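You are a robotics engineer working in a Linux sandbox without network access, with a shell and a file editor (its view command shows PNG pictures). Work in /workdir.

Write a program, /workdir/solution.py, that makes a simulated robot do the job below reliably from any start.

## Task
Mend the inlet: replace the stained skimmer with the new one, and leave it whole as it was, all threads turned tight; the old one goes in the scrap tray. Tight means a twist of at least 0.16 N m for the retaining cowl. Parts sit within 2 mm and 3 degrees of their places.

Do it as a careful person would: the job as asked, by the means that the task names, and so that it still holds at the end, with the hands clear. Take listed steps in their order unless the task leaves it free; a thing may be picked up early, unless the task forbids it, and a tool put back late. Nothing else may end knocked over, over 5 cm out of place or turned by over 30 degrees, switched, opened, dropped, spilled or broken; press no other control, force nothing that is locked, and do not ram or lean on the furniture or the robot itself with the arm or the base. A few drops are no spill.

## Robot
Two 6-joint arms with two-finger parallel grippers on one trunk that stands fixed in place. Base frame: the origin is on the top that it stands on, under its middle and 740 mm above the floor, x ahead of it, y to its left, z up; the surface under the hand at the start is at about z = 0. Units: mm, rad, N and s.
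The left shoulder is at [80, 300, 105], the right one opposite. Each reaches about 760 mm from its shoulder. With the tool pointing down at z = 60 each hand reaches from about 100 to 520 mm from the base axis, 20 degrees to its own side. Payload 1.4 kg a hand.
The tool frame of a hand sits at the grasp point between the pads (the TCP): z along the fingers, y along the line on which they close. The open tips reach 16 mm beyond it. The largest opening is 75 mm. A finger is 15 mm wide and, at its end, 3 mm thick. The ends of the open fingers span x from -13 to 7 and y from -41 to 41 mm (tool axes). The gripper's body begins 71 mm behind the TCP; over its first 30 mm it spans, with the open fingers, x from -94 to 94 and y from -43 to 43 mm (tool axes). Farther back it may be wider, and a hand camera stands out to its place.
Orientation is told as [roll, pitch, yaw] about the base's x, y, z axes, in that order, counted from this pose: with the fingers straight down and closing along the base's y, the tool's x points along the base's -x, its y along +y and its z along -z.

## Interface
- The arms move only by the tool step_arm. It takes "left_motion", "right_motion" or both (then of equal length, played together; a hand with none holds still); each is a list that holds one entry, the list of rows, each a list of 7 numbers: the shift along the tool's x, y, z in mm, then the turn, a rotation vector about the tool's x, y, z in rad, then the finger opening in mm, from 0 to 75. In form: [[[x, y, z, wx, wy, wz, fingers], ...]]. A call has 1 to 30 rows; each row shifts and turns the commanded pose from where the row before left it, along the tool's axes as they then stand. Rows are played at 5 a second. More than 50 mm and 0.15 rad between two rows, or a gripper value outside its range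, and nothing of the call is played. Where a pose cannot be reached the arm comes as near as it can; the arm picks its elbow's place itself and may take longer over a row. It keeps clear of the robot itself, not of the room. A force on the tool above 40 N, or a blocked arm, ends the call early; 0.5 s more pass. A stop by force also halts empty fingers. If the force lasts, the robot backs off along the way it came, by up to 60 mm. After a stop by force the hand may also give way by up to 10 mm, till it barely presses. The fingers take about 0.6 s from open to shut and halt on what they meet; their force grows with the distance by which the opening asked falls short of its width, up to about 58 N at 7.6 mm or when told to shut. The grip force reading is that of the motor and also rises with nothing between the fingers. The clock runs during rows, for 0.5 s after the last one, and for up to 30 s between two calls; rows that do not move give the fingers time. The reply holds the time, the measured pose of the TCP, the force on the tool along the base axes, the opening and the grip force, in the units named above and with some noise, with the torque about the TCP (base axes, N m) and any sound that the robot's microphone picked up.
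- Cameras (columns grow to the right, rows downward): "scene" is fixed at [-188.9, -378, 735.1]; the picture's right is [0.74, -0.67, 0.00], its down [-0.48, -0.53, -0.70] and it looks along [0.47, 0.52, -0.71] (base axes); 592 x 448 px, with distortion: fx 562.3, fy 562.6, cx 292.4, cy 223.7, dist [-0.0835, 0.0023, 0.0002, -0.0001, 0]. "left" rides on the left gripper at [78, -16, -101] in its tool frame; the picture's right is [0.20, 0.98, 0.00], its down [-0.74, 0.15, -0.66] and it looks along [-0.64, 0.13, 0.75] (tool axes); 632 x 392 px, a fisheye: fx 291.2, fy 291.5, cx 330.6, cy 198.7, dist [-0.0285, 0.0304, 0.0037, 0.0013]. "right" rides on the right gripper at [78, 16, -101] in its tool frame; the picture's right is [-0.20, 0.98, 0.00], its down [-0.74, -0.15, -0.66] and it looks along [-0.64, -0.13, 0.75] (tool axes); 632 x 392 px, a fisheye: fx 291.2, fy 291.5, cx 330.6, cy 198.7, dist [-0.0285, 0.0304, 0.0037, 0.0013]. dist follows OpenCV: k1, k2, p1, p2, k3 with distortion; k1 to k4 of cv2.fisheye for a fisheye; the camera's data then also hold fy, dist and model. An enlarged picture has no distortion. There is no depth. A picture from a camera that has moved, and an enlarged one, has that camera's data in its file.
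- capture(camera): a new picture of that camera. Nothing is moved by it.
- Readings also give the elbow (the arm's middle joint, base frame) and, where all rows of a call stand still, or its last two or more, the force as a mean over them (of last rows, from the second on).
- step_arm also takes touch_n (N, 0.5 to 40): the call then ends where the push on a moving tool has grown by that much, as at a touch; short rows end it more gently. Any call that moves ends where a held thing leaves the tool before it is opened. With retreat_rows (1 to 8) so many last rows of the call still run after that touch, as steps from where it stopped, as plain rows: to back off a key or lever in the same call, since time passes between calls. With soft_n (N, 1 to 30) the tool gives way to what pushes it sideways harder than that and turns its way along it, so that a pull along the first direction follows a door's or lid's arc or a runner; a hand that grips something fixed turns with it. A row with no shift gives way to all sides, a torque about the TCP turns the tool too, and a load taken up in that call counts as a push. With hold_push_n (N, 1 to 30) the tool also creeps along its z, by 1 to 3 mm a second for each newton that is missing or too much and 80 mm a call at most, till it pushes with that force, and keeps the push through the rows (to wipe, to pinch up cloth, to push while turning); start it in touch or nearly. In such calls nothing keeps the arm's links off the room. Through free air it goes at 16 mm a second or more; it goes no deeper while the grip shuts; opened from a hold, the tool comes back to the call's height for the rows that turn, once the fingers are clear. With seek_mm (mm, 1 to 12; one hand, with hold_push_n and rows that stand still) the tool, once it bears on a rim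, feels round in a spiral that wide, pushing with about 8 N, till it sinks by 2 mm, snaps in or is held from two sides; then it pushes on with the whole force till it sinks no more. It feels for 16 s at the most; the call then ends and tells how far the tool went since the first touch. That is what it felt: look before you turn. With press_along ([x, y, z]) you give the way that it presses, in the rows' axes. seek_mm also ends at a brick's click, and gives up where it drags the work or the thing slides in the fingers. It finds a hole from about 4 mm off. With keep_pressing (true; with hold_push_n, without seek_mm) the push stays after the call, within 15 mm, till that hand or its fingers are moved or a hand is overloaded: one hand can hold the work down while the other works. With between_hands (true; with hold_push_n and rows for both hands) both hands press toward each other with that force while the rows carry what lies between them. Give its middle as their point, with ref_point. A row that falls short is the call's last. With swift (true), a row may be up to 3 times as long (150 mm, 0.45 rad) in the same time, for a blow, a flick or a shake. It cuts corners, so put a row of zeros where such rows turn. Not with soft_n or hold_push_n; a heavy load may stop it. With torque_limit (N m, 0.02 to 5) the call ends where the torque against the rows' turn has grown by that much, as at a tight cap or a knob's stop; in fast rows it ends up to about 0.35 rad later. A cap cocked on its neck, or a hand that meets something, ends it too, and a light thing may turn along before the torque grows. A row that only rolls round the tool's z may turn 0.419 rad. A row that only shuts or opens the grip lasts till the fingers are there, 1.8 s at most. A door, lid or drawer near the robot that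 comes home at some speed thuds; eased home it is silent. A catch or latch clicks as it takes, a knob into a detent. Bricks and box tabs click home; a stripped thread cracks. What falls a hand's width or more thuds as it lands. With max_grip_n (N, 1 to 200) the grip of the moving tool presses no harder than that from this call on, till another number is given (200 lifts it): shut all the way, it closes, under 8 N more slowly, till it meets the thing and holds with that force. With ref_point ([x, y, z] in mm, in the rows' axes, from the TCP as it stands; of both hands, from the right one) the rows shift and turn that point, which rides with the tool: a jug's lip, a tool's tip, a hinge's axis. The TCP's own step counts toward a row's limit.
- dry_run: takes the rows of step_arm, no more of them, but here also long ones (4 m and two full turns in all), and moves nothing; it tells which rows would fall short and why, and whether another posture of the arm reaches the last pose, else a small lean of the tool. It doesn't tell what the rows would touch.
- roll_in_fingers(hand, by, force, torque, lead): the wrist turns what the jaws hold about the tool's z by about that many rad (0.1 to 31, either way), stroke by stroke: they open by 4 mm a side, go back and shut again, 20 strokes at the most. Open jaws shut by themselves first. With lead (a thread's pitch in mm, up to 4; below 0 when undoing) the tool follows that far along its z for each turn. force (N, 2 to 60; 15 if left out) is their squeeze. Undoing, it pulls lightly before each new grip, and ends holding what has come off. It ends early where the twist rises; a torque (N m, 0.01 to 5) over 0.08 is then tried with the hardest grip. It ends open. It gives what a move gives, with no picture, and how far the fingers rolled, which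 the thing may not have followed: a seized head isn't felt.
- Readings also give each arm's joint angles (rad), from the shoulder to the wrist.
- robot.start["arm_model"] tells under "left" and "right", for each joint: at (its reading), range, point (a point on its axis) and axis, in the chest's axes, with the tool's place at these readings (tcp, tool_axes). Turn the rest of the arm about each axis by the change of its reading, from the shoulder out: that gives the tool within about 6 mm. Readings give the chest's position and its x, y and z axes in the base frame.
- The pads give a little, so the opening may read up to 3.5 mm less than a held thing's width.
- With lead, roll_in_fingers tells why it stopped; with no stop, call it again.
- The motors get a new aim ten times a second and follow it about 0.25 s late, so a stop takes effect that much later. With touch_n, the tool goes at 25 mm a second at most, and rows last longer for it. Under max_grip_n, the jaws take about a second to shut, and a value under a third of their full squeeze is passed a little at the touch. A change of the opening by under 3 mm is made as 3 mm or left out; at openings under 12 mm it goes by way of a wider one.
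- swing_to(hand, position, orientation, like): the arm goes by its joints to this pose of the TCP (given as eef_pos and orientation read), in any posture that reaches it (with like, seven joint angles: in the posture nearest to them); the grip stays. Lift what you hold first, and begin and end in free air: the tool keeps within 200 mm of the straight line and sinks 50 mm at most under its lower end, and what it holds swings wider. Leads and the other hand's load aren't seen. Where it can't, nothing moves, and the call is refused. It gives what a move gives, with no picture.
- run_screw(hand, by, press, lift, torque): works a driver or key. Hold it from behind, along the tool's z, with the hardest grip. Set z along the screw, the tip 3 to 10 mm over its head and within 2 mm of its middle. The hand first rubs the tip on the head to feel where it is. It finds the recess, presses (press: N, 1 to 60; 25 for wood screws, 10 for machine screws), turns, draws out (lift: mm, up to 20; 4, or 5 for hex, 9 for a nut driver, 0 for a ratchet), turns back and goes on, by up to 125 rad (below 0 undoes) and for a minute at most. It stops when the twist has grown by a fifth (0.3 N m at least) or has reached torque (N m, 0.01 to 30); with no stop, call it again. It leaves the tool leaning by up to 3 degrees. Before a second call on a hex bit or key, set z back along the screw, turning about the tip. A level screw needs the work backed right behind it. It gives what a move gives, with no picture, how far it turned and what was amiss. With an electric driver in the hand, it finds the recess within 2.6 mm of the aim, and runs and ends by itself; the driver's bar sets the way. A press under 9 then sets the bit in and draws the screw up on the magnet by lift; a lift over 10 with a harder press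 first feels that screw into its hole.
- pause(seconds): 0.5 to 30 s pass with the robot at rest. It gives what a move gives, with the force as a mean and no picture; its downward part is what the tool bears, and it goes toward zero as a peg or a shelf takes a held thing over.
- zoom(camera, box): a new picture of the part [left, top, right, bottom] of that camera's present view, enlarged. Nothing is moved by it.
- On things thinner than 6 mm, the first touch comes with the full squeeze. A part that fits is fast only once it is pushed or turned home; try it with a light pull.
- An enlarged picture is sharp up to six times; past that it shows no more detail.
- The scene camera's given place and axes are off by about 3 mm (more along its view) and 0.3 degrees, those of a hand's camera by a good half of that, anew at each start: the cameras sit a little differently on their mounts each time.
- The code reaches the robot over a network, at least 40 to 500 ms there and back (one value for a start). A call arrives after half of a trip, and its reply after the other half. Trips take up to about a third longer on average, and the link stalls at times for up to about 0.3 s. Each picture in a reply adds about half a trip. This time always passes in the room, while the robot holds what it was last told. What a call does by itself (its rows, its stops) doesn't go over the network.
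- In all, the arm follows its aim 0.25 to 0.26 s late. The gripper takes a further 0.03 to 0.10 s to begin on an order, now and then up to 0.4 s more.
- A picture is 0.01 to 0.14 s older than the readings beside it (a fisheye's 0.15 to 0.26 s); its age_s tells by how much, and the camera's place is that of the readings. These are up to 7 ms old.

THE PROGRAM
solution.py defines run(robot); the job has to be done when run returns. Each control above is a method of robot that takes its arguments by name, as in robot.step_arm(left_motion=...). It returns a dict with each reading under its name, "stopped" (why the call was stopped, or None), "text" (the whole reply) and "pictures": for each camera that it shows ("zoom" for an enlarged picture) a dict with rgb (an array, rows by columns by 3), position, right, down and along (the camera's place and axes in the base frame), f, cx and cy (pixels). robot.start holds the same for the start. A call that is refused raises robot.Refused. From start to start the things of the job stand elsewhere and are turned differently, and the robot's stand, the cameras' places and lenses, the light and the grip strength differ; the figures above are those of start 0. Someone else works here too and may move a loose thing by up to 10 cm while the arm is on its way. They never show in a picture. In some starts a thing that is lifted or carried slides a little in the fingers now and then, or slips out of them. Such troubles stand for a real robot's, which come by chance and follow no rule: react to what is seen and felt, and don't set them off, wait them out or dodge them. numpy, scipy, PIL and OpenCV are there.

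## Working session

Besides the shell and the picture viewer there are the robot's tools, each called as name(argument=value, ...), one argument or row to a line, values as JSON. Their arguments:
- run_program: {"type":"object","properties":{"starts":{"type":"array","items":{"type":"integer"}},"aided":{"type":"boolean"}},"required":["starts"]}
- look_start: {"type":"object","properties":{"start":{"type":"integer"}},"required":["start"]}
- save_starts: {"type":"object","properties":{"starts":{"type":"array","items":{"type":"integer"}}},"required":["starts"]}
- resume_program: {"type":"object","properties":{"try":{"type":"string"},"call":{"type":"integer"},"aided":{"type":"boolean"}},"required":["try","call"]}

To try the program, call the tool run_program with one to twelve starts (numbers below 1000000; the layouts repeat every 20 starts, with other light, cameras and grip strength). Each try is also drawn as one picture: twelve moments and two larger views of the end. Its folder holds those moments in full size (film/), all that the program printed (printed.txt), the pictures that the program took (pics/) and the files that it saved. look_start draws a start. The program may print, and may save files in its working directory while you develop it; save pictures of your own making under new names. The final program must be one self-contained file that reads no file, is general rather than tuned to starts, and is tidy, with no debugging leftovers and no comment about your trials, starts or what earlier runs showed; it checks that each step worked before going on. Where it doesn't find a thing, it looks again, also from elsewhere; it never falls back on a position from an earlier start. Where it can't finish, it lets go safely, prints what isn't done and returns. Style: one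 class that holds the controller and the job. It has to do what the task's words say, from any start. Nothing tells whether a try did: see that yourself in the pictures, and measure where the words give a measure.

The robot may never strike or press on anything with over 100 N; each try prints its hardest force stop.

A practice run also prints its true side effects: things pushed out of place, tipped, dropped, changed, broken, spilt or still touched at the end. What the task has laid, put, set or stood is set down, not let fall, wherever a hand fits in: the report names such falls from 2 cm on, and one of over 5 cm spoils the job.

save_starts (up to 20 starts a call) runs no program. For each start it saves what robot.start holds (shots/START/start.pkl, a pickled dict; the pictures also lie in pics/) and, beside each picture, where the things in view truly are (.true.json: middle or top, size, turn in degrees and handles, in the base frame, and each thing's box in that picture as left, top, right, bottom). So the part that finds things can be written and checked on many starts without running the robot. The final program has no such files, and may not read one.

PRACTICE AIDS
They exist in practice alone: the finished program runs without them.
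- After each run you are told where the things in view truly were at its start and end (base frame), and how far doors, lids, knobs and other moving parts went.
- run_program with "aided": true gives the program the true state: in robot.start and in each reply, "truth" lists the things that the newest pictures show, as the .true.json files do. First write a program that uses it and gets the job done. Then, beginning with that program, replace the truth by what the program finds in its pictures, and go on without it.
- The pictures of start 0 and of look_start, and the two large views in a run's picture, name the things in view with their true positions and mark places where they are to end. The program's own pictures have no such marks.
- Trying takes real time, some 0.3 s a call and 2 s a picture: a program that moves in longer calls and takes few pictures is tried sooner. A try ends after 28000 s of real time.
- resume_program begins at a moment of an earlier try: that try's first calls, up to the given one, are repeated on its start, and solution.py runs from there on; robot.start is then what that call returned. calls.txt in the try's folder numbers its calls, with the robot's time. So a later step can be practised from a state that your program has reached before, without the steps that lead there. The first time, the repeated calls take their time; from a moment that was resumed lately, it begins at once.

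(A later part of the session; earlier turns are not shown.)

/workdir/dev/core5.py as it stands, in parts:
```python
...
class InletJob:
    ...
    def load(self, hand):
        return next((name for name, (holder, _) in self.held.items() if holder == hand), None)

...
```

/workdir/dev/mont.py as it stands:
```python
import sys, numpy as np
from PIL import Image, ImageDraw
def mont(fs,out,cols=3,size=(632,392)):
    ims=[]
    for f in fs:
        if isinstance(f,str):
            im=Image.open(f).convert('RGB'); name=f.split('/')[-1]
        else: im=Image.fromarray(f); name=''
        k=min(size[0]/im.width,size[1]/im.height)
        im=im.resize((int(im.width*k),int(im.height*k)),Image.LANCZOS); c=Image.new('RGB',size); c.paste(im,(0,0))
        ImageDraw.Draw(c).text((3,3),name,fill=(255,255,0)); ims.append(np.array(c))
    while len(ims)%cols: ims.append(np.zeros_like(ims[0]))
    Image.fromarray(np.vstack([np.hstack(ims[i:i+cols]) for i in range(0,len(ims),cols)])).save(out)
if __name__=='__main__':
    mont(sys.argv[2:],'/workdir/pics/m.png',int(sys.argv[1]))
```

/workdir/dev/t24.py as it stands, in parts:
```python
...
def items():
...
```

```bash
cd /workdir/dev; cat lg.sh; ./lg.sh 028_start67 '1,110p' 2>&1 | head -5; grep -v "  \. " ../runs/028_start67/dev.txt | cut -c1-210 | sed -n '1,140p'
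```

```text
#!/bin/bash
date; cd /workdir/runs/$1*; grep -v "  \. \|inlet blo ok\|< hover" dev.txt | cut -c1-210 | awk '/TRUE/{k=$0; sub(/^#[0-9]+ t[0-9]+ +/,"",k); if(k in s) next; s[k]=1} {print}' | sed -n "${2:-1,\$}p"
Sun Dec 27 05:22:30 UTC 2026
sed: -e expression #1, char 7: extra characters after command
#0 t0 > find_inlet
#1 t0 > survey right
#3 t8 > calibrate right
#5 t11   fit inlet blo ok 1.00/100 [294.9 -35.9  -7.9] d [  0.9 -26.9  -7.9] tilt 4.3 yaw -5.5
#5 t11   learn 0.4 [ 2.3 -0.6  0.1 -3.5  0.3 -1.6 -0.   0.  -0.1] [-6.  2.] [294.  -9.]
#7 t15   fit inlet blo ok 0.99/92 [291.3 -12.6   1.6] d [-2.7 -3.6  1.6] tilt 0.3 yaw -1.6
#7 t15   learn 0.5 [ 1.9 -0.4 -0.1 -3.8  0.2 -4.2  0.  -0.   0. ] [-6.  0.] [294.  -9.]
#9 t18   fit inlet blo ok 1.00/97 [292.9 -10.2   0.8] d [-1.1 -1.2  0.8] tilt 0.2 yaw 0.7
#9 t18   learn 1.0 [ 1.9 -0.5  0.  -3.9  0.3 -4.5  0.1 -0.1  0. ] [-6. -0.] [294.  -9.]
#11 t21   fit inlet blo ok 1.00/92 [293.8  -8.6  -0.1] d [-0.2  0.4 -0.1] tilt 0.2 yaw 1.0
#11 t21   learn 1.0 [ 1.9 -0.4 -0.  -3.9  0.3 -4.6  0.1 -0.1 -0. ] [-6. -0.] [294.  -9.]
#13 t28   fit inlet blo ok 1.00/93 [292.3  -9.7   0.6] d [-1.7 -0.7  0.6] tilt 0.4 yaw 1.1
#13 t28   learn 1.0 [ 1.8 -0.8  0.  -4.   0.2 -5.2  0.1 -0.   0.1] [-5.  0.] [294.  -9.]
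#13 t28 > hover right [ 284. -184.    0.]
#14 t34 < hover True
#15 t34   scan scrap tra 0.90 [[314.0, -190.0, 0.0], [314.0, -190.0, 0.0], [320.0, -202.0, 0.0], [308.0, -196.0, 0.0]]
#16 t34   fit scrap tra ok 0.92/59 [ 312.7 -192.5    0.1] d [-1.3 -2.5  0.1] tilt 0.1 yaw 83.8
#16 t34 > survey left
#17 t38 > calibrate left
#19 t42   fit inlet blo ok 1.00/100 [291.6 -24.5   8.3] d [ -2.4 -15.5   8.3] tilt 2.9 yaw -0.1
#19 t42   learn 0.2 [-1.   0.6 -0.   2.   0.4  1.   0.  -0.   0. ] [ 3. -0.] [294.  -9.]
#21 t46   fit inlet blo ok 0.99/86 [292.  -10.3   0.4] d [-2.  -1.3  0.4] tilt 0.6 yaw 2.1
#21 t46   learn 0.5 [-1.2  0.3 -0.   2.3  0.4  0.3  0.1  0.   0.1] [ 5. -1.] [294.  -9.]
#23 t49   fit inlet blo ok 1.00/97 [291.9  -8.9  -0.4] d [-2.1  0.1 -0.4] tilt 0.2 yaw 1.5
#23 t49   learn 1.0 [-1.3  0.2  0.1  2.1  0.5 -0.1  0.1  0.1  0.2] [ 5. -2.] [294.  -9.]
#25 t53   fit inlet blo ok 0.92/86 [293.6  -7.1  -1.6] d [-0.4  1.9 -1.6] tilt 0.3 yaw 1.2
#25 t53   learn 1.1 [-1.3 -0.2  0.2  2.1  0.4  0.6  0.   0.1  0.1] [ 7. -4.] [294.  -9.]
#27 t60   fit inlet blo ok 0.99/91 [293.1 -10.    0.7] d [-0.9 -1.   0.7] tilt 0.1 yaw 1.7
#27 t60   learn 1.3 [-1.3 -0.5  0.3  2.1  0.5  0.4  0.1  0.1  0.2] [ 7. -4.] [294.  -9.]
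#27 t60 > hover left [284. 166.   0.]
#28 t66 < hover True
#29 t66   scan spares tr 0.43 [[236.0, 160.0, 0.0], [230.0, 154.0, 0.0], [344.0, 262.0, 0.0], [230.0, 154.0, 0.0]]
#30 t66   fit spares tr ok 0.76/65 [236.  167.3   0.3] d [-0.   7.3  0.3] tilt 0.0 yaw 111.8
#30 t66 > find_spare
#32 t70   fit spares tr ok 0.78/70 [235.2 165.2   0.7] d [-0.8 -2.1  0.4] tilt 0.0 yaw 111.5
#33 t70   scan new skimm 0.59 [[242.0, 117.0, 4.0], [280.0, 194.0, 0.0], [213.0, 106.0, 4.0], [179.0, 194.0, 4.0]]
#34 t70   fit new skimm ok 0.71/124 [246.9 123.1   2.5] d [ 5.3  5.9 -1.5] tilt 0.3 yaw 0.0
#34 t70 > unscrew_cowl left
#34 t70 > straddle left retaining cowl -2.64
#36 t78   fit inlet blo ok 0.99/91 [293.6  -9.2   0. ] d [-0.4 -0.2  0. ] tilt 0.0 yaw 1.6
#39 t83   fit inlet blo ok 0.97/76 [294.   -8.8   0.2] d [0.4 0.4 0.2] tilt 0.0 yaw 1.7
#42 t87   fit inlet blo ok 0.99/69 [293.8  -8.8   0.3] d [-0.2  0.   0.1] tilt 0.0 yaw 1.8
#43 t90 > turn_cowl 3.44 0.13
#44 t96 < turn_cowl 3.436994447774204
#44 t96 > cowl_rise left
#45 t96   fit inlet blo ok 0.95/83 [293.4  -8.9  -0.7] d [-0.4 -0.  -1. ] tilt 0.0 yaw 1.7
#46 t96   fit retaining ok 0.81/68 [293.7  -8.4  35.3] d [0.3 0.5 0. ] tilt 0.1 yaw 1.7
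#46 t96 < cowl_rise 0.047597708415302975
#49 t106   fit inlet blo ok 0.96/68 [292.5  -9.7   0.5] d [-0.9 -0.8  1.2] tilt 0.0 yaw 1.6
#51 t111 > turn_cowl 3.44 0.13
#52 t117 < turn_cowl 3.4258057651754084
#52 t117 > cowl_rise left
#53 t117   fit inlet blo ok 0.94/82 [292.9  -9.2  -0.4] d [ 0.4  0.5 -0.9] tilt 0.1 yaw 1.7
#54 t117   fit retaining ok 0.87/76 [293.2  -8.7  36.4] d [0.3 0.5 0.8] tilt 0.3 yaw 1.7
#54 t117 < cowl_rise 0.8161136280487824
#57 t127   fit inlet blo ok 0.95/69 [293.   -9.2   0.3] d [0.1 0.  0.7] tilt 0.0 yaw 1.7
#60 t133 > turn_cowl 3.44 0.13
#61 t139 < turn_cowl 3.430403171699992
#61 t139 > cowl_rise left
#62 t139   fit inlet blo ok 0.93/81 [293.3  -8.2  -0.8] d [ 0.3  1.  -1.1] tilt 0.2 yaw 1.8
#63 t139   fit retaining ok 0.89/78 [293.6  -7.7  36.9] d [0.3 0.5 0.8] tilt 0.5 yaw 1.8
#63 t139 < cowl_rise 1.6465683310837562
#66 t149   fit inlet blo ok 0.97/68 [292.7 -10.2   0.5] d [-0.6 -2.1  1.3] tilt 0.0 yaw 1.6
#68 t154 > turn_cowl 3.44 0.13
#69 t160 < turn_cowl 3.430476737484031
#69 t160 > cowl_rise left
#70 t160   fit inlet blo ok 0.97/84 [293.1  -9.   -0.9] d [ 0.4  1.3 -1.4] tilt 0.1 yaw 1.6
#71 t160   fit retaining ok 0.93/81 [293.3  -8.5  37.7] d [0.3 0.5 0.9] tilt 0.3 yaw 1.6
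#71 t160 < cowl_rise 2.5244906075065785
#74 t170   fit inlet blo ok 0.94/67 [292.5 -10.1   0.6] d [-0.6 -1.2  1.5] tilt 0.0 yaw 1.5
#77 t175 > turn_cowl 3.44 0.13
#78 t182 < turn_cowl 3.4354914435754607
#78 t182 > cowl_rise left
#79 t182   fit inlet blo ok 0.97/84 [293.5  -9.   -0.5] d [ 1.1  1.2 -1.1] tilt 0.0 yaw 1.7
#80 t182   fit retaining ok 0.91/78 [293.8  -8.4  38.8] d [0.3 0.6 0.8] tilt 0.1 yaw 1.7
#80 t182 < cowl_rise 3.3012204933425977
#83 t192   fit inlet blo ok 0.95/70 [292.6  -9.8   0.4] d [-0.9 -0.8  1. ] tilt 0.0 yaw 1.6
#85 t196 > turn_cowl 3.44 0.13
#86 t203 < turn_cowl 3.4246676821551425
#87 t205 > cowl_rise left
#88 t205   fit inlet blo ok 0.95/83 [293.5  -8.8  -0.4] d [ 0.9  1.  -0.9] tilt 0.0 yaw 1.7
#89 t205   fit retaining ok 0.97/85 [294.   -7.7  42.2] d [0.5 1.1 3.3] tilt 0.5 yaw 1.7
#89 t205 < cowl_rise 6.599127071164993
#90 t205   fit retaining ok 0.97/87 [294.   -7.7  42.1] d [ 1.5  2.1 -0.5] tilt 0.5 yaw 45.3
#90 t205 > raise_off retaining cowl
#93 t211   fit retaining ok 0.95/84 [294.   -7.1  48.4] d [ 0.   0.1 -0. ] tilt 0.2 yaw 45.4
#95 t214   fit retaining ok 0.97/85 [294.3  -8.5  70.1] d [-0. -0.  0.] tilt 0.1 yaw 45.2
#97 t217   fit retaining ok 0.95/84 [293.9  -7.9  92.6] d [ 0.1  0.1 -0.1] tilt 0.1 yaw 45.5
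#98 t220   NOTE ['stopped in row 7 (left hand): the held thing left the tool; the commanded pose is now the measured one']
#98 t220 > lose retaining cowl
#98 t220 !! SLIP RuntimeError('the retaining cowl slipped out of the fingers')
#98 t220 !! raise_off RuntimeError('the retaining cowl slipped out of the fingers')
#98 t220 !! unscrew_cowl RuntimeError('the retaining cowl slipped out of the fingers')
#98 t220 > recover
#98 t220 > seek
#98 t220 > hover left [292.7   -7.57 117.45] 0.0
#99 t222 < hover True
#100 t222   fit inlet blo ok 0.89/104 [293.7  -9.3  -1.4] d [ 0.2 -0.5 -0.9] tilt 0.1 yaw 1.6
#101 t222   scan retaining 0.82 [[296.0, -9.0, 32.0], [461.0, -43.0, 0.0], [240.0, 92.0, 0.0], [272.0, 101.0, 4.0]]
#101 t222   suspects retaining cowl [[293.0, -10.0, 66.0], [282.0, -10.0, 66.0]]
#103 t222   fit retaining ok 0.73/83 [294.6  -9.2  38.4] d [ 0.3 -0.1  1.3] tilt 0.2 yaw 0.0
#103 t222   FOUND retaining reta [295.0, -9.0, 67.0] t0 az0 built
#103 t222   clues retaining cowl []
#103 t222 > check_inlet
#103 t222 < check_inlet True
#103 t222 > unscrew_cowl left
#103 t222 > straddle left retaining cowl -2.64
#105 t238   fit inlet blo ok 0.98/90 [292.8  -9.3  -0.2] d [-0.9 -0.   1.2] tilt 0.1 yaw 1.6
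#107 t241   fit inlet blo ok 0.96/73 [293.   -9.8   0.6] d [ 0.1 -0.5  0.8] tilt 0.0 yaw 1.5
#110 t245   fit inlet blo ok 0.97/73 [292.8  -9.5   0.1] d [-0.2  0.3 -0.5] tilt 0.0 yaw 1.6
#111 t248 > turn_cowl 3.44 0.13
#112 t252   NOTE ['stopped in row 12 (left hand): the held thing left the tool; the commanded pose is now the measured one']
#112 t252 !! SLIP RuntimeError('the retaining cowl slipped out of the fingers')
#112 t252 !! turn_cowl RuntimeError('the retaining cowl slipped out of the fingers')
#112 t252 !! unscrew_cowl RuntimeError('the retaining cowl slipped out of the fingers')
#112 t252 > recover
#112 t252 > seek
#112 t252 > check_inlet
#112 t252 < check_inlet True
#112 t252 > unscrew_cowl left
#112 t252 > straddle left retaining cowl -2.65
#117 t259   fit inlet blo ok 0.93/86 [292.5 -12.9   0.1] d [-0.3 -3.3  0. ] tilt 0.0 yaw 12.7
#120 t264   fit inlet blo ok 0.97/70 [291.6 -13.1   0.3] d [-0.8 -0.3  0.2] tilt 0.0 yaw 12.6
#122 t267   fit inlet blo ok 1.00/69 [291.8 -12.6   0.4] d [0.2 0.5 0.1] tilt 0.0 yaw 12.8
#123 t270 > turn_cowl 3.44 0.13
#124 t275   NOTE ['stopped in row 17 (left hand): the held thing left the tool; the commanded pose is now the measured one']
#124 t275 !! SLIP RuntimeError('the retaining cowl slipped out of the fingers')
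#124 t275 !! turn_cowl RuntimeError('the retaining cowl slipped out of the fingers')
#124 t275 !! unscrew_cowl RuntimeError('the retaining cowl slipped out of the fingers')
#124 t275 > recover
#124 t275 > seek
#124 t275 > check_inlet
#124 t275 < check_inlet True
#124 t275 > unscrew_cowl left
#124 t275 > straddle left retaining cowl -2.65
#128 t282   fit inlet blo FAIL 0.24/22 [294.2  -9.9  -3.4] d [ 2.4  2.7 -3.9] tilt 0.0 yaw 23.5
#129 t282   scan inlet blo 0.87 [[292.0, -16.0, 0.0], [292.0, -16.0, 0.0], [292.0, -16.0, 0.0], [250.0, 50.0, 0.0]]
#130 t282   fit inlet blo ok 0.99/89 [291.7 -17.3   0.3] d [-0.1 -1.2  0.3] tilt 0.0 yaw 32.8
#133 t290   fit inlet blo ok 1.00/76 [290.9 -17.5   0. ] d [-0.8 -0.2 -0.2] tilt 0.0 yaw 32.9
#136 t294   fit inlet blo ok 0.97/71 [290.6 -17.8   0.3] d [-0.2 -0.3  0.2] tilt 0.0 yaw 32.9
```

```bash
cd /workdir/dev; awk '/^#(9[5-9]|1[0-2][0-9]) /' ../runs/028_start67/dev.txt | grep "  \. " | cut -c1-230; sed -n 95,126p ../runs/028_start67/calls.txt | cut -c1-260
```

```text
#96 t217   . 7 rows touch_n=13.1 l [291.6 -10.5 115.8] [-0.2 -0.2 45.5] F [-0.5, 0.2, -2.3] 0.04 w 52.5 53.7 q1.32
#98 t220   . 7 rows touch_n=13.1 l [290.4 -10.  140.7] [-0.5  0.1 45.6] F [1.9, -0.1, 0.2] 0.0 w 0.0 32.6 q1.41
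#99 t222   . 8 rows  l [293.2  -8.5 135.3] [-0.1 -0.2 -2.4] F [0.8, -0.1, 0.4] 0.01 w 74.9 0.0 q1.48
#104 t238   . 22 rows  l [292.9  -8.5 124. ] [  -0.3   -0.1 -151.7] F [-1.8, 2.2, -0.4] 0.03 w 70.0 0.0 q1.36
#106 t241   . 8 rows touch_n=13.1 l [292.7  -8.8  74.9] [   0.    -0.1 -151.8] F [1.0, -1.0, 0.2] 0.0 w 70.0 0.0 q1.16
#108 t244   . 3 rows touch_n=13.1 l [292.8  -9.8  64.3] [   0.2   -0.  -151.4] F [0.8, 0.0, 0.3] -0.04 w 70.0 0.1 q1.12
#109 t245   . 2 rows touch_n=13.1 l [293.5 -10.4  62.7] [   0.1   -0.  -151.4] F [-0.7, 0.5, 1.3] -0.03 w 70.0 0.2 q1.12
#111 t248   . 6 rows max_grip=200 l [293.1  -9.5  62.5] [  -0.3   -0.1 -151.3] F [-2.5, 3.5, -0.5] -0.04 w 53.1 54.0 q1.13
#112 t252   . 28 rows  l [303.7 -49.4  60.4] [ -0.6 -10.2 -75. ] F [1.6, -2.0, -0.1] -0.02 w 0.0 38.4 q1.05
#113 t254   . 4 rows  l [300.3 -42.9  90.8] [ -1.   -8.5 -75.1] F [-0.6, 1.1, -0.6] -0.04 w 70.0 0.0 q1.20
#114 t255   . 2 rows  l [303.8 -47.   90.5] [ -0.4  -9.6 -75.1] F [-1.3, 1.3, -0.7] -0.02 w 70.0 0.1 q1.18
#115 t256   . 2 rows  l [303.8 -49.3  89.1] [ -0.3 -10.  -75.3] F [0.2, -0.3, -0.5] 0.04 w 70.0 0.0 q1.17
#116 t259   . 12 rows  l [292.2  -9.3 124.6] [   0.1   -0.1 -151.2] F [-0.5, 0.7, -0.5] -0.03 w 70.0 0.1 q1.36
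#118 t263   . 8 rows touch_n=13.1 l [292.6 -12.1  78.6] [   0.3   -0.2 -151.7] F [-0.2, 0.2, 0.2] 0.02 w 70.0 0.0 q1.18
#119 t264   . 2 rows touch_n=13.1 l [292.1 -13.7  74.9] [  -0.2    0.2 -151.9] F [0.0, 0.0, 0.3] -0.02 w 70.0 0.1 q1.18
#121 t267   . 3 rows touch_n=13.1 l [292.1 -12.8  63. ] [   0.1    0.1 -151.3] F [-0.4, 0.6, 0.1] -0.04 w 70.0 0.1 q1.12
#123 t270   . 6 rows max_grip=200 l [292.1 -12.4  62.5] [   0.2    0.2 -151.3] F [-0.4, 0.8, -0.6] 0.0 w 52.5 54.8 q1.12
#124 t275   . 28 rows  l [323.  -41.7  60.9] [ -1.1  -9.4 -33. ] F [0.6, -0.1, 0.7] 0.0 w 0.0 41.3 q1.07
#125 t277   . 4 rows  l [318.4 -39.   89.2] [ -1.2  -8.2 -33.1] F [0.5, 0.9, -1.1] 0.04 w 70.3 0.0 q1.20
#126 t278   . 2 rows  l [321.8 -41.2  91.2] [ -1.1  -9.  -33.1] F [0.2, -0.6, 0.5] -0.01 w 70.3 0.1 q1.20
#127 t282   . 18 rows  l [292.9 -13.1 125.2] [  -0.3   -0.2 -151.8] F [1.0, -1.5, 1.3] -0.02 w 70.3 0.1 q1.38
95 213.9 s zoom
96 216.6 s step_arm
97 216.9 s zoom
98 219.7 s step_arm
99 222.4 s step_arm
100 222.7 s zoom
101 223.7 s capture
102 225.1 s zoom
103 231.4 s zoom
104 237.5 s step_arm
105 237.8 s zoom
106 241.4 s step_arm
107 241.7 s zoom
108 243.8 s step_arm
109 245.0 s step_arm
110 245.3 s zoom
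111 248.1 s step_arm
112 251.5 s step_arm
113 253.6 s step_arm
114 254.8 s step_arm
115 256.0 s step_arm
116 259.3 s step_arm
117 259.6 s zoom
118 263.3 s step_arm
119 264.5 s step_arm
120 264.8 s zoom
121 266.9 s step_arm
122 267.2 s zoom
123 270.0 s step_arm
124 274.7 s step_arm
125 276.7 s step_arm
126 277.9 s step_arm
```

View /workdir/runs/028_start67/film.png

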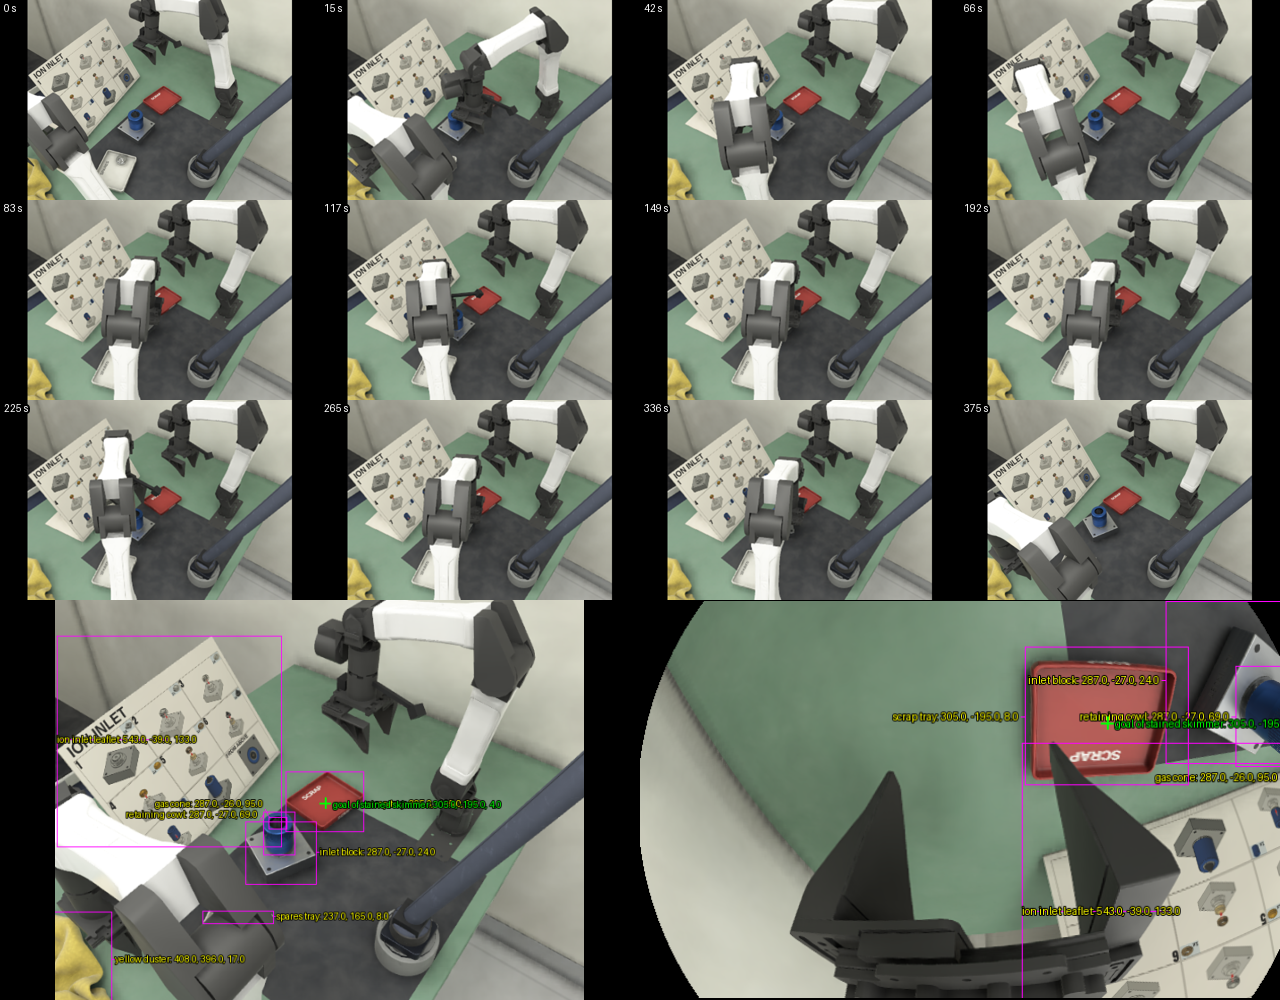

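```bash
cd /workdir/dev; cat devtail.py | head -150; cat lg.sh | od -c | tail -5
```

```text
import pickle,time,traceback
T0=time.time()
np.set_printoptions(precision=2,suppress=True,linewidth=200)
_spot=spot; _sweep=sweep; LAST={}
def spot(*a,**k):
    r=_spot(*a,**k); LAST['spot']=r; return r
def sweep(*a,**k):
    r=_sweep(*a,**k); LAST['sweep']=r; return r
TRUE={SPACER:'white spacer ring',INSULATOR:'beige insulator ring'}
def short(n): return 'stack of ' if n==UPPER else ('+'.join(p[:2] for p in n.split(' + ')).ljust(9) if '+' in n else n[:9].ljust(9))
def brief(piece,pose): return '%s %s t%.0f az%.0f'%(piece[:4],carry(pose,middle(piece)).round().tolist(),np.degrees(np.arccos(np.clip(pose[2,2],-1,1))),np.degrees(np.arctan2(pose[1,2],pose[0,2])))
_polish=polish; _tri=triangulate
def polish(v,p,pose,reach):
    r=_polish(v,p,pose,reach); LAST['polish']=r; return r
def triangulate(piece,x):
    r=_tri(piece,x); LAST['dev'].say('  tri',brief(piece,x[0][1]),'| %.2f'%LAST['polish'][0],brief(piece,x[1][1]),'->',None if r is None else brief(piece,r)); return r
class Dev(InletJob):
    def truth(s):
        for t in s.state.get('truth',[]):
            if 'centre' in t and any(w in t['name'] for w in('ring','cone','skimmer','cowl')): s.say('   TRUE',t['name'],t['centre'],'tilt',t['tilt'])
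    def gather_clues(s,hand,view,piece):
        r=super().gather_clues(hand,view,piece); s.say('  clues',piece,['%.2f '%c[0]+brief(piece,c[2]) for c in sorted(r,key=lambda c:-c[0])[:4]]); return r
    def suspects(s,view,piece):
        r=list(super().suspects(view,piece)); s.say('  suspects',piece,[p.round().tolist() for p in r]); return r
    def found(s,hand,name,pose):
        super().found(hand,name,pose); s.say('  FOUND',short(name),brief(name,pose),'built' if name in s.built else 'loose'); s.truth()
    def take_up(s,name,hand,tool):
        s.say('> take_up',name,hand,tool[:3,3].round(),'yaw %.0f slant %.0f'%(np.degrees(heading(tool)),np.degrees(np.arcsin(tool[2,0])))); super().take_up(name,hand,tool)

    def __init__(s,robot):
        LAST['dev']=s; s.log=[]; s.out=open('dev.txt','w'); s.snaps={}; s.depth=0
        if 'SNAP' in globals():
            import base64,zlib
            s.__dict__.update(pickle.loads(zlib.decompress(base64.b64decode(SNAP)))); s.robot=robot
            for p in s.lens.values(): p['rgb']=np.zeros(p['rgb'],np.uint8)
            s.base=s.__dict__.get('total',0); s.__dict__.setdefault('astray',{})
            for d in (s.poses,s.built,s.held):
                for k in list(d): d[UPPER if k.startswith('stack of') else k]=d.pop(k)
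        else:
            s.base=0
            super().__init__(robot)
    def snap(s):
        d={k:v for k,v in s.__dict__.items() if k not in('robot','log','out','snaps','base','depth')}
        d['state']={k:v for k,v in s.state.items() if k!='pictures'}
        d['lens']={c:{**p,'rgb':p['rgb'].shape} for c,p in s.lens.items()}
        d['total']=s.n()
        s.snaps[d['total']]=pickle.dumps(d)
    def n(s): return s.base+len(s.log)
    def say(s,*a): print('#%d t%.0f'%(s.n(),s.state['clock']),*a,file=s.out,flush=True)
    def call(s,name,**k):
        s.snap(); r=super().call(name,**k)
        s.log.append((name,k,{**r,'pictures':{c:{**p,'rgb':cv2.imencode('.jpg',p['rgb'],[cv2.IMWRITE_JPEG_QUALITY,95,cv2.IMWRITE_JPEG_SAMPLING_FACTOR,cv2.IMWRITE_JPEG_SAMPLING_FACTOR_444])[1]} for c,p in r.get('pictures',{}).items()}}))
        if name not in('capture','zoom'):
            if name!='step_arm': return r
            h='left' if 'left_motion' in k else 'right'
            extra=[l[:110] for l in r['text'].split('\n') if not l.startswith(('left_','right_','chest','clock','left joints','right joints')) and 'by as much as was asked' not in l]
            s.show(h,'  . %d rows %s'%(len(k[h+'_motion'][0]),' '.join('%s=%.3g'%(a[:8],b) for a,b in k.items() if 'motion' not in a and 'along' not in a)))
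            if extra: s.say('  NOTE',extra)
        return r
    def show(s,h,tag=''):
        T=s.tool(h); L=s.state; e=np.degrees(Rotation.from_matrix(T[:3,:3]@DOWN).as_euler('xyz'))
        s.say(tag,h[0],T[:3,3].round(1),e.round(1),'F',L[h+'_force'],L[h+'_torque'][2],'w',L[h+'_width'],L[h+'_grip_force'],'q%.2f'%L[h+'_joint angles'][4])
    def fit(s,view,name,guess,*a,**k):
        r=super().fit(view,name,guess,*a,**k); pose,oe,cov=LAST['spot']
        t=[t for t in s.state.get('truth',[]) if t['name']==TRUE.get(name.split(' + ')[0],name.split(' + ')[0]) and 'centre' in t]
        s.say('  fit',short(name),'ok' if r[0] is not None else 'FAIL','%.2f/%d'%(oe.mean(),oe.sum()),pose[:3,3].round(1),'d',(pose[:3,3]-guess[:3,3]).round(1),'tilt %.1f yaw %.1f'%(np.degrees(tilt(pose)),np.degrees(heading(pose))),
              *(['true',t[0]['centre'][:2],t[0]['foot_top_z'][0],t[0]['tilt'],t[0]['yaw']] if t else []))
        im=view['rgb'].copy()
        for u in outline(view,pose,s.model(view,name)(pose))[0]:
            if np.abs(u).max()<3000: cv2.circle(im,(int(round(u[0])),int(round(u[1]))),1,(0,255,0) if r[0] is not None else (255,0,0),-1)
        cv2.imwrite('s%04d.jpg'%s.n(),im[...,::-1],[cv2.IMWRITE_JPEG_QUALITY,80])
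        return r
    def scan(s,view,name,*a):
        r=super().scan(view,name,*a); s.say('  scan',short(name),'%.2f'%LAST['sweep'][0][0],[p[:3,3].round().tolist() for p in r]); return r
    def learn(s,h,x):
        r=super().learn(h,x); s.say('  learn %.1f'%r,np.degrees(s.errors[h][:9]).round(1),s.errors[h][15:].round(),s.poses[BLOCK][:2,3]); return r
    def save(s):
        s.snap(); pickle.dump((s.robot.start,s.log),open('log.pkl','wb')); pickle.dump(s.snaps,open('snaps.pkl','wb')); s.say('real %.0f cpu %.0f'%(time.time()-T0,time.process_time()))
def _mind(s,h):
    try: InletJob.mind_load(s,h)
    except RuntimeError as e: s.say('!! SLIP',repr(e)); raise
Dev.mind_load=_mind
def _wrap(n):
    def f(s,*a,**k):
        s.say('>',n,*[x if isinstance(x,str) else np.round(x,2) for x in a if isinstance(x,(str,float)) or getattr(x,'shape',0)==(3,)])
        try: r=getattr(InletJob,n)(s,*a,**k)
        except Exception as e: s.say('!!',n,repr(e)); raise
        if r is not None and not isinstance(r,np.ndarray) or n=='free_place': s.say('<',n,r)
        return r
    setattr(Dev,n,f)
for _n in WRAP if 'WRAP' in globals() else 'find_inlet calibrate straddle raise_off set_down free_place seat fit_part scrap_skimmer cowl_rise unscrew_cowl screw_cowl tighten_cowl turn_cowl let_go survey find_spare spacer_held recover seek unload lose check_inlet hover remove_stack'.split(): _wrap(_n)
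def run(robot):
    d=Dev(robot)
    try: exp(d)
    finally: d.save()
0000240       s   )       n   e   x   t   ;       s   [   k   ]   =   1
0000260   }       {   p   r   i   n   t   }   '       |       s   e   d
0000300       -   n       "   $   {   2   :   -   1   ,   \   $   }   p
0000320   "  \n
0000322
```

```bash
cd /workdir/dev; cat > t40.py <<'E'
import pickle,numpy as np
np.set_printoptions(precision=3,suppress=True,linewidth=200)
st,log=pickle.load(open('../runs/028_start67/log.pkl','rb'))
for n in (44,112):
    name,k,r=log[n-1]
    print(n,name,{a:b for a,b in k.items() if 'motion' not in a}); print(np.array(k['left_motion'][0])[:14]); print(r['text'][:900])
sn=pickle.load(open('../runs/028_start67/snaps.pkl','rb'))
for n in (43,111):
    d=pickle.loads(sn[n]); print(n,d['built'],d['held'],{k:v[:3,3] for k,v in d['poses'].items()})
E
python3 t40.py
```

```text
44 step_arm {}
[[ 0.019 -0.066  0.159 -0.001  0.    -0.127  0.   ]
 [ 0.046 -0.063  0.148 -0.001  0.001 -0.127  0.   ]
 [ 0.07  -0.053  0.134 -0.001  0.001 -0.127  0.   ]
 [ 0.091 -0.038  0.119 -0.001  0.001 -0.127  0.   ]
 [ 0.106 -0.019  0.102 -0.001  0.001 -0.127  0.   ]
 [ 0.116  0.002  0.085 -0.001  0.001 -0.127  0.   ]
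 [ 0.12   0.026  0.067 -0.001  0.001 -0.127  0.   ]
 [ 0.117  0.049  0.048 -0.001  0.001 -0.127  0.   ]
 [ 0.109  0.071  0.029 -0.001  0.001 -0.127  0.   ]
 [ 0.096  0.092  0.009 -0.001  0.001 -0.127  0.   ]
 [ 0.079  0.108 -0.01  -0.001  0.001 -0.127  0.   ]
 [ 0.057  0.121 -0.029 -0.001  0.    -0.127  0.   ]
 [ 0.033  0.128 -0.048 -0.001  0.    -0.127  0.   ]
 [ 0.008  0.131 -0.067 -0.001  0.    -0.127  0.   ]]
clock: 96.3
left_eef_pos: [287.3, -21.0, 62.8]
left_orientation: [-0.053, -0.004, 0.764]
left_force: [1.5, -2.9, 1.1]
left_torque: [0.44, 0.3, -0.04]
left_width: 52.8
left_grip_force: 53.2
left_joint angles: [0.845, 0.422, 0.0, 1.56, 1.107, 1.576, 1.609]
left_elbow: [144.8, 203.9, 345.9]
right_eef_pos: [252.8, -301.2, 132.4]
right_orientation: [-0.002, 0.077, -0.124]
right_force: [-0.6, -0.3, 0.3]
right_torque: [0.01, -0.01, -0.01]
right_width: 74.9
right_grip_force: 0.1
right_joint angles: [-0.031, -0.066, 0.0, 1.876, 1.408, 1.566, 0.093]
right_elbow: [62.1, -300.2, 368.2]
left joints allow a turn about the tool's z of: [3.84, -0.349]
chest position: [0.0, 0.1, 104.9]
chest axes: [[1.0, 0.0, 0.0], [0.0, 1.0, 0.0], [0.0, 0.0, 1.0]]
112 step_arm {}
[[ 0.068 -0.063  0.16  -0.001 -0.001 -0.127  0.   ]
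 [ 0.095 -0.058  0.147 -0.001 -0.001 -0.127  0.   ]
 [ 0.118 -0.047  0.131 -0.001 -0.001 -0.127  0.   ]
 [ 0.137 -0.031  0.115 -0.001 -0.    -0.127  0.   ]
 [ 0.152 -0.011  0.097 -0.001 -0.    -0.127  0.   ]
 [ 0.16   0.012  0.078 -0.001 -0.    -0.127  0.   ]
 [ 0.162  0.036  0.058 -0.001 -0.    -0.127  0.   ]
 [ 0.158  0.059  0.038 -0.001 -0.    -0.127  0.   ]
 [ 0.149  0.081  0.018 -0.001 -0.001 -0.127  0.   ]
 [ 0.134  0.101 -0.002 -0.001 -0.001 -0.127  0.   ]
 [ 0.115  0.117 -0.022 -0.001 -0.001 -0.127  0.   ]
 [ 0.093  0.128 -0.042 -0.001 -0.001 -0.127  0.   ]
 [ 0.068  0.135 -0.061 -0.001 -0.001 -0.127  0.   ]
 [ 0.042  0.136 -0.08  -0.001 -0.001 -0.127  0.   ]]
clock: 251.5
left_eef_pos: [295.7, -63.0, 67.2]
left_orientation: [0.005, -0.239, -1.344]
left_force: [1.6, -2.0, -0.1]
left_torque: [0.02, 0.02, -0.02]
left_width: 0.0
left_grip_force: 38.4
left_joint angles: [1.0, 0.592, 0.0, 1.271, 1.052, 1.497, -0.335]
left_elbow: [149.9, 159.1, 323.9]
right_eef_pos: [253.0, -300.9, 132.5]
right_orientation: [-0.002, 0.077, -0.122]
right_force: [0.2, 0.2, -0.4]
right_torque: [0.02, -0.01, 0.01]
right_width: 74.9
right_grip_force: 0.1
right_joint angles: [-0.03, -0.065, 0.0, 1.874, 1.408, 1.566, 0.093]
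right_elbow: [63.0, -299.9, 368.0]
left joints allow a turn about the tool's z of: [1.745, -2.443]
chest position: [0.0, 0.1, 104.9]
chest axes: [[1.0, 0.0, 0.0], [0.0, 1.0, 0.0], [0.0, 0.0, 1.0]]
stopped in row 12 (left hand): the held thing left the tool; the commanded pose is now the measured one
43 {'stained skimmer': 44.0, 'spacer ring + sampling cone + insulator ring + gas cone': 53.0, 'retaining cowl': 36.0} {'retaining cowl': ('left', array([[-1.   ,  0.   , -0.005, -0.245],
       [-0.   ,  1.   ,  0.004,  0.126],
       [ 0.005,  0.004, -1.   , 20.654],
       [ 0.   ,  0.   ,  0.   ,  1.   ]]))} {'inlet block': array([293.819,  -8.839,   0.338]), 'scrap tray': array([ 312.702, -192.474,    0.079]), 'spares tray': array([235.154, 165.199,   0.734]), 'new skimmer': array([246.874, 123.063,   2.48 ])}
111 {'stained skimmer': 44.0, 'spacer ring + sampling cone + insulator ring + gas cone': 53.0, 'retaining cowl': np.float64(40.5)} {'retaining cowl': ('left', array([[-1.   ,  0.   , -0.003, -0.231],
       [-0.   ,  1.   , -0.005,  0.009],
       [ 0.003, -0.005, -1.   , 21.888],
       [ 0.   ,  0.   ,  0.   ,  1.   ]]))} {'inlet block': array([292.769,  -9.548,   0.096]), 'scrap tray': array([ 312.702, -192.474,    0.079]), 'spares tray': array([235.154, 165.199,   0.734]), 'new skimmer': array([246.874, 123.063,   2.48 ])}
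```

```bash
cd /workdir/dev; cat mk.sh; cat build.py; cat e_stage.py; sed -i 's/"\${2:-1,\\\$}p"/"${2:-1,120}p"/' lg.sh; cat lg.sh
```

```text
#!/bin/bash
# mk.sh RUN CALL 'body'
cd /workdir/dev; (cat e_stage.py; echo "def exp(d): $3") > e10.py; python3 build.py core5.py e10.py $1 $2; date
import sys,pickle,zlib,base64
# build.py core exp [run call]
s=open(sys.argv[1]).read().split('\n\ndef run(')[0]+open('devtail.py').read()+open(sys.argv[2]).read()
if len(sys.argv)>3:
    sn=pickle.load(open(f'../runs/{sys.argv[3]}/snaps.pkl','rb'))[int(sys.argv[4])]
    s+='\nSNAP=%r\n'%base64.b64encode(zlib.compress(sn))
open('../solution.py','w').write(s)
def stage(d,name,off,to=None):
    """carry a held part on its usual path (to the inlet, or from it to a foot place) and let go off mm from the axis"""
    hand=d.held[name][0]; b=d.poses[BLOCK][:3,3]
    top=max([48]+[l+PARTS[p]['tiers'][-1][1] for p,l in d.built.items()])
    start=d.tool(hand); goal=d.holding(name,b+UP*(top+7) if to is None else to+UP*12,d.yaw(hand,start))
    poses=[start]+d.between(hand,start,goal,5.)
    h=np.array([d.safe_height(hand,p,7.) for p in poses]); h[[0,-1]]=np.maximum(h[[0,-1]],[start[2,3],goal[2,3]])
    h=np.minimum(np.maximum.accumulate(h),np.maximum.accumulate(h[::-1])[::-1]); o=np.arange(len(poses)); h=(h-4*np.abs(o-o[:,None])).max(1)
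    poses=[moved(p,UP*(z-p[2,3])) for p,z in zip(poses,h)]
    d.move(hand,poses[0],6.,2.)
    poses=[p for p in poses if (np.linalg.norm(p[:2,3]-b[:2])>off)==(to is None)]
    d.play(hand,d.rows_through(hand,poses[1::2]+poses[-1:])+d.still(hand,1))
    foot=d.where(name)[:3,3]; print('drop',name,'at',foot.round(),'off',np.linalg.norm(foot[:2]-b[:2]).round())
    d.lose(name); d.grip(hand,46. if name!=COWL else 62.); d.opening[hand]=0.; d.call('pause',seconds=2); d.play(hand,d.still(hand,6)); d.truth()
def finish(d,steps):
    try:
        d.insist(d.recover)
        for st in steps: d.insist(st)
    except (RuntimeError,LookupError) as e: print('Stopped',e)
    d.truth(); d.let_go()
#!/bin/bash
date; cd /workdir/runs/$1*; grep -v "  \. \|inlet blo ok\|< hover" dev.txt | cut -c1-210 | awk '/TRUE/{k=$0; sub(/^#[0-9]+ t[0-9]+ +/,"",k); if(k in s) next; s[k]=1} {print}' | sed -n "${2:-1,120}p"
```

```bash
cd /workdir/dev; ./mk.sh 028_start67 111 '
    for i in range(14):
        try: d.turn_cowl(0.13,0.13)
        except RuntimeError as e: print(e); break
        d.say("T",d.state["left_torque"]); d.truth()
        if i%2==0: d.call("capture",camera="left")
    d.call("capture",camera="left")'
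```

```text
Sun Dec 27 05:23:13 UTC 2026
```

resume_program(
  try="028_start67",
  call=111,
  aided=true,
)

```text
start 67: the program ran to its end; ended at 263 s after 13 calls; force stops 0; side effects: wi cowl is still touched; picture: runs/029_start67/film.png
truly, at the start (base frame, mm): new skimmer middle [246.0, 123.0, 15.0], turned -180.0 degrees; gas cone middle [290.0, -10.0, 95.0], turned -90.0 degrees; retaining cowl middle [290.0, -10.0, 64.0], turned -90.0 degrees; scrap tray top [305.0, -195.0, 4.0], turned -98.0 degrees; yellow duster middle [408.0, 396.0, 17.0], its own corners [[301.0, 466.0, 1.0], [304.0, 364.0, 1.0], [497.0, 387.0, 1.0], [448.0, 505.0, 1.0]], 33% lying open; scrap tray middle [305.0, -195.0, 8.0], turned -98.0 degrees; spares tray middle [237.0, 165.0, 8.0], turned -70.0 degrees; ion inlet leaflet middle [543.0, -39.0, 133.0], turned -80.0 degrees; inlet block middle [290.0, -10.0, 24.0], turned -90.0 degrees
truly, at the end (base frame, mm): gas cone middle [300.0, 2.0, 95.0], turned -71.0 degrees; retaining cowl middle [300.0, 2.0, 69.0], turned 24.0 degrees; scrap tray top [305.0, -195.0, 4.0], turned -98.0 degrees; inlet block middle [300.0, 2.0, 24.0], turned -72.0 degrees; scrap tray middle [305.0, -195.0, 8.0], turned -98.0 degrees; spares tray middle [237.0, 165.0, 8.0], turned -70.0 degrees; ion inlet leaflet middle [543.0, -39.0, 133.0], turned -80.0 degrees; yellow duster middle [408.0, 396.0, 17.0], its own corners [[301.0, 466.0, 1.0], [304.0, 364.0, 1.0], [497.0, 387.0, 1.0], [448.0, 505.0, 1.0]], 33% lying open
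the retaining cowl slipped out of the fingers
```

```bash
cd /workdir/dev; grep -v "turn_cowl" ../runs/029_start67/dev.txt | cut -c1-200; ls ../runs/029_start67/pics; python3 -c "
import mont,glob
mont.mont(sorted(glob.glob('../runs/029_start67/pics/*left.png'))[-6:],'/workdir/pics/m.png',3,(520,322))"
```

```text
#112 t250   . 3 rows  l [293.   -9.6  62.7] [  -0.6    0.1 -146.5] F [-0.1, 3.2, 0.7] -0.49 w 53.1 54.0 q1.14
#112 t250 T [-0.25, -0.12, -0.49]
#112 t250    TRUE new skimmer [246.0, 123.0, 15.0] tilt 0
#112 t250    TRUE gas cone [290.0, -10.0, 95.0] tilt 0
#112 t250    TRUE retaining cowl [290.0, -10.0, 69.0] tilt 0
#114 t251   . 3 rows  l [293.   -9.9  62.5] [  -0.5   -0.1 -138.9] F [-2.5, 3.5, 0.5] -0.47 w 52.5 50.0 q1.15
#114 t251 T [-0.59, -0.38, -0.47]
#114 t251    TRUE new skimmer [246.0, 123.0, 15.0] tilt 0
#114 t251    TRUE gas cone [290.0, -10.0, 95.0] tilt 0
#114 t251    TRUE retaining cowl [290.0, -10.0, 69.0] tilt 0
#115 t253   . 3 rows  l [292.2 -10.8  62.5] [  -0.5   -0.6 -134.3] F [-2.0, 2.5, 0.5] -0.87 w 52.5 49.9 q1.16
#115 t253 T [-0.21, -0.27, -0.87]
#115 t253    TRUE new skimmer [246.0, 123.0, 15.0] tilt 0
#115 t253    TRUE gas cone [290.0, -10.0, 95.0] tilt 0
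#115 t253    TRUE retaining cowl [290.0, -11.0, 69.0] tilt 0
#117 t255   . 3 rows  l [291.5 -12.4  62.2] [  -0.2   -1.  -127.2] F [-2.7, -1.2, 0.3] -0.91 w 52.8 52.6 q1.16
#117 t255 T [0.19, 0.1, -0.91]
#117 t255    TRUE new skimmer [246.0, 123.0, 15.0] tilt 0
#117 t255    TRUE gas cone [289.0, -11.0, 95.0] tilt 0
#117 t255    TRUE retaining cowl [289.0, -11.0, 69.0] tilt 0
#118 t256   . 3 rows  l [290.3 -15.8  62. ] [   0.    -2.2 -117.8] F [-2.9, -3.6, 3.7] -0.56 w 52.1 48.6 q1.15
#118 t256 T [0.22, 0.23, -0.56]
#118 t256    TRUE new skimmer [246.0, 123.0, 15.0] tilt 0
#118 t256    TRUE gas cone [289.0, -11.0, 95.0] tilt 0
#118 t256    TRUE retaining cowl [289.0, -11.0, 69.0] tilt 0
#120 t258   . 3 rows  l [290.2 -19.5  61.8] [   0.1   -3.2 -107.7] F [-5.0, -6.4, 2.6] 0.0 w 50.2 52.7 q1.14
#120 t258 T [0.05, 0.14, 0.0]
#120 t258    TRUE new skimmer [246.0, 123.0, 15.0] tilt 0
#120 t258    TRUE gas cone [289.0, -11.0, 95.0] tilt 0
#120 t258    TRUE retaining cowl [290.0, -11.0, 69.0] tilt 0
#121 t260   . 3 rows  l [291.4 -20.5  61.5] [  -0.4   -3.  -102.2] F [-7.3, -10.3, 3.9] -0.53 w 48.8 46.4 q1.16
#121 t260 T [0.15, -0.01, -0.53]
#121 t260    TRUE new skimmer [246.0, 123.0, 15.0] tilt 0
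#121 t260    TRUE gas cone [289.0, -11.0, 95.0] tilt 0
#121 t260    TRUE retaining cowl [290.0, -11.0, 69.0] tilt 0
#123 t263   . 3 rows  l [304.5 -33.   59.6] [  2.7  -5.5 -92.1] F [-1.3, -0.2, 0.1] -0.01 w 0.0 39.6 q1.09
#123 t263   NOTE ['stopped in row 3 (left hand): the held thing left the tool; the commanded pose is now the measured one']
#123 t263 !! SLIP RuntimeError('the retaining cowl slipped out of the fingers')
#124 t263 real 279 cpu 1
141_left.json
141_left.png
145_left.json
145_left.png
148_left.json
148_left.png
151_left.json
151_left.png
153_left.json
153_left.png
```

View /workdir/pics/m.png

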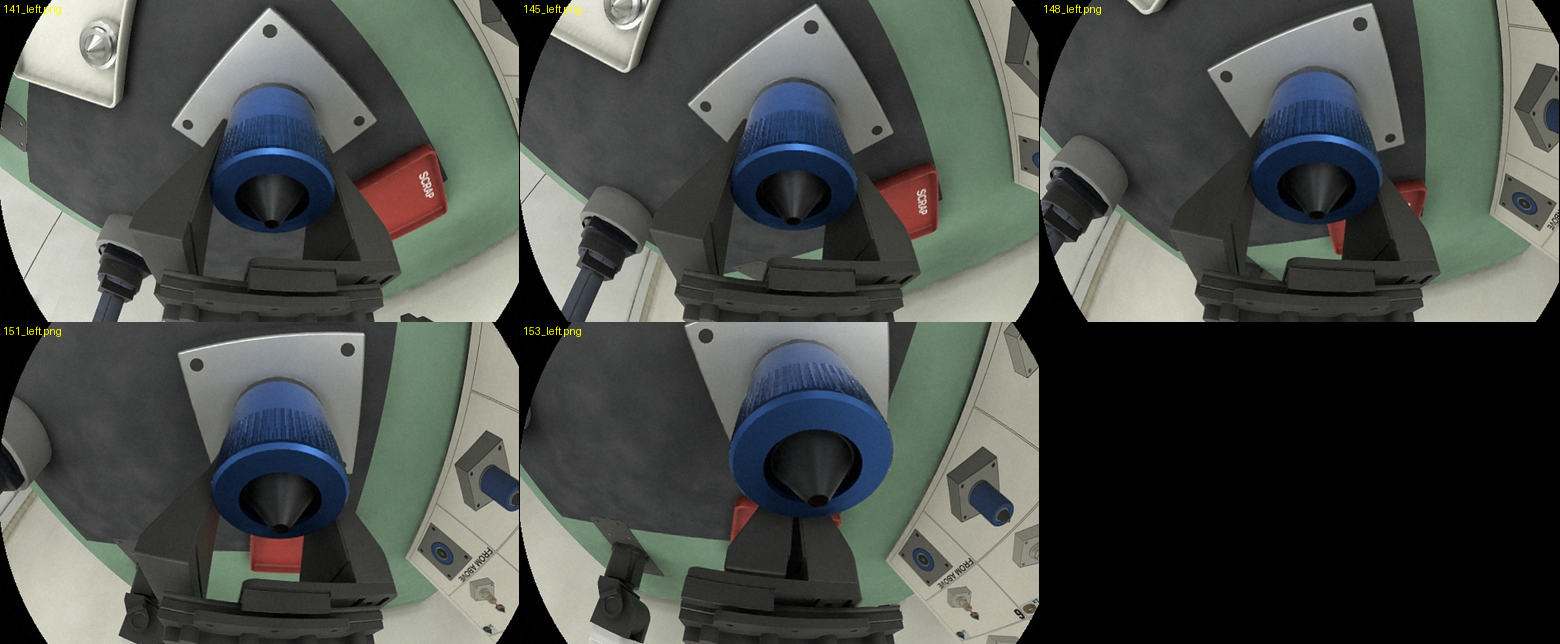

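```bash
cd /workdir/dev; ./mk.sh 028_start67 111 '
    h="left"; tool=d.tool(h)
    for i in range(1,7):
        d.move(h,moved(tool,i*1.5*UP),0.8); d.cowl_rise(h); d.truth()
    d.call("capture",camera="left")'
```

```text
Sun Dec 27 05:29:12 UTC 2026
```

resume_program(
  try="028_start67",
  call=111,
  aided=true,
)

```text
start 67: the program ran to its end; ended at 267 s after 19 calls; force stops 0; side effects: wi cowl is still touched; picture: runs/030_start67/film.png
truly, at the start (base frame, mm): new skimmer middle [246.0, 123.0, 15.0], turned -180.0 degrees; gas cone middle [290.0, -10.0, 95.0], turned -90.0 degrees; retaining cowl middle [290.0, -10.0, 64.0], turned -90.0 degrees; scrap tray top [305.0, -195.0, 4.0], turned -98.0 degrees; yellow duster middle [408.0, 396.0, 17.0], its own corners [[301.0, 466.0, 1.0], [304.0, 364.0, 1.0], [497.0, 387.0, 1.0], [448.0, 505.0, 1.0]], 33% lying open; scrap tray middle [305.0, -195.0, 8.0], turned -98.0 degrees; spares tray middle [237.0, 165.0, 8.0], turned -70.0 degrees; ion inlet leaflet middle [543.0, -39.0, 133.0], turned -80.0 degrees; inlet block middle [290.0, -10.0, 24.0], turned -90.0 degrees
truly, at the end (base frame, mm): new skimmer middle [246.0, 123.0, 15.0], turned -180.0 degrees; gas cone middle [290.0, -10.0, 95.0], turned -90.0 degrees; retaining cowl middle [289.0, -11.0, 77.0], turned 3.0 degrees; scrap tray top [305.0, -195.0, 4.0], turned -98.0 degrees; inlet block middle [290.0, -10.0, 24.0], turned -90.0 degrees; scrap tray middle [305.0, -195.0, 8.0], turned -98.0 degrees; spares tray middle [237.0, 165.0, 8.0], turned -70.0 degrees; ion inlet leaflet middle [543.0, -39.0, 133.0], turned -80.0 degrees; yellow duster middle [408.0, 396.0, 17.0], its own corners [[301.0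, 466.0, 1.0], [304.0, 364.0, 1.0], [497.0, 387.0, 1.0], [448.0, 505.0, 1.0]], 33% lying open
```

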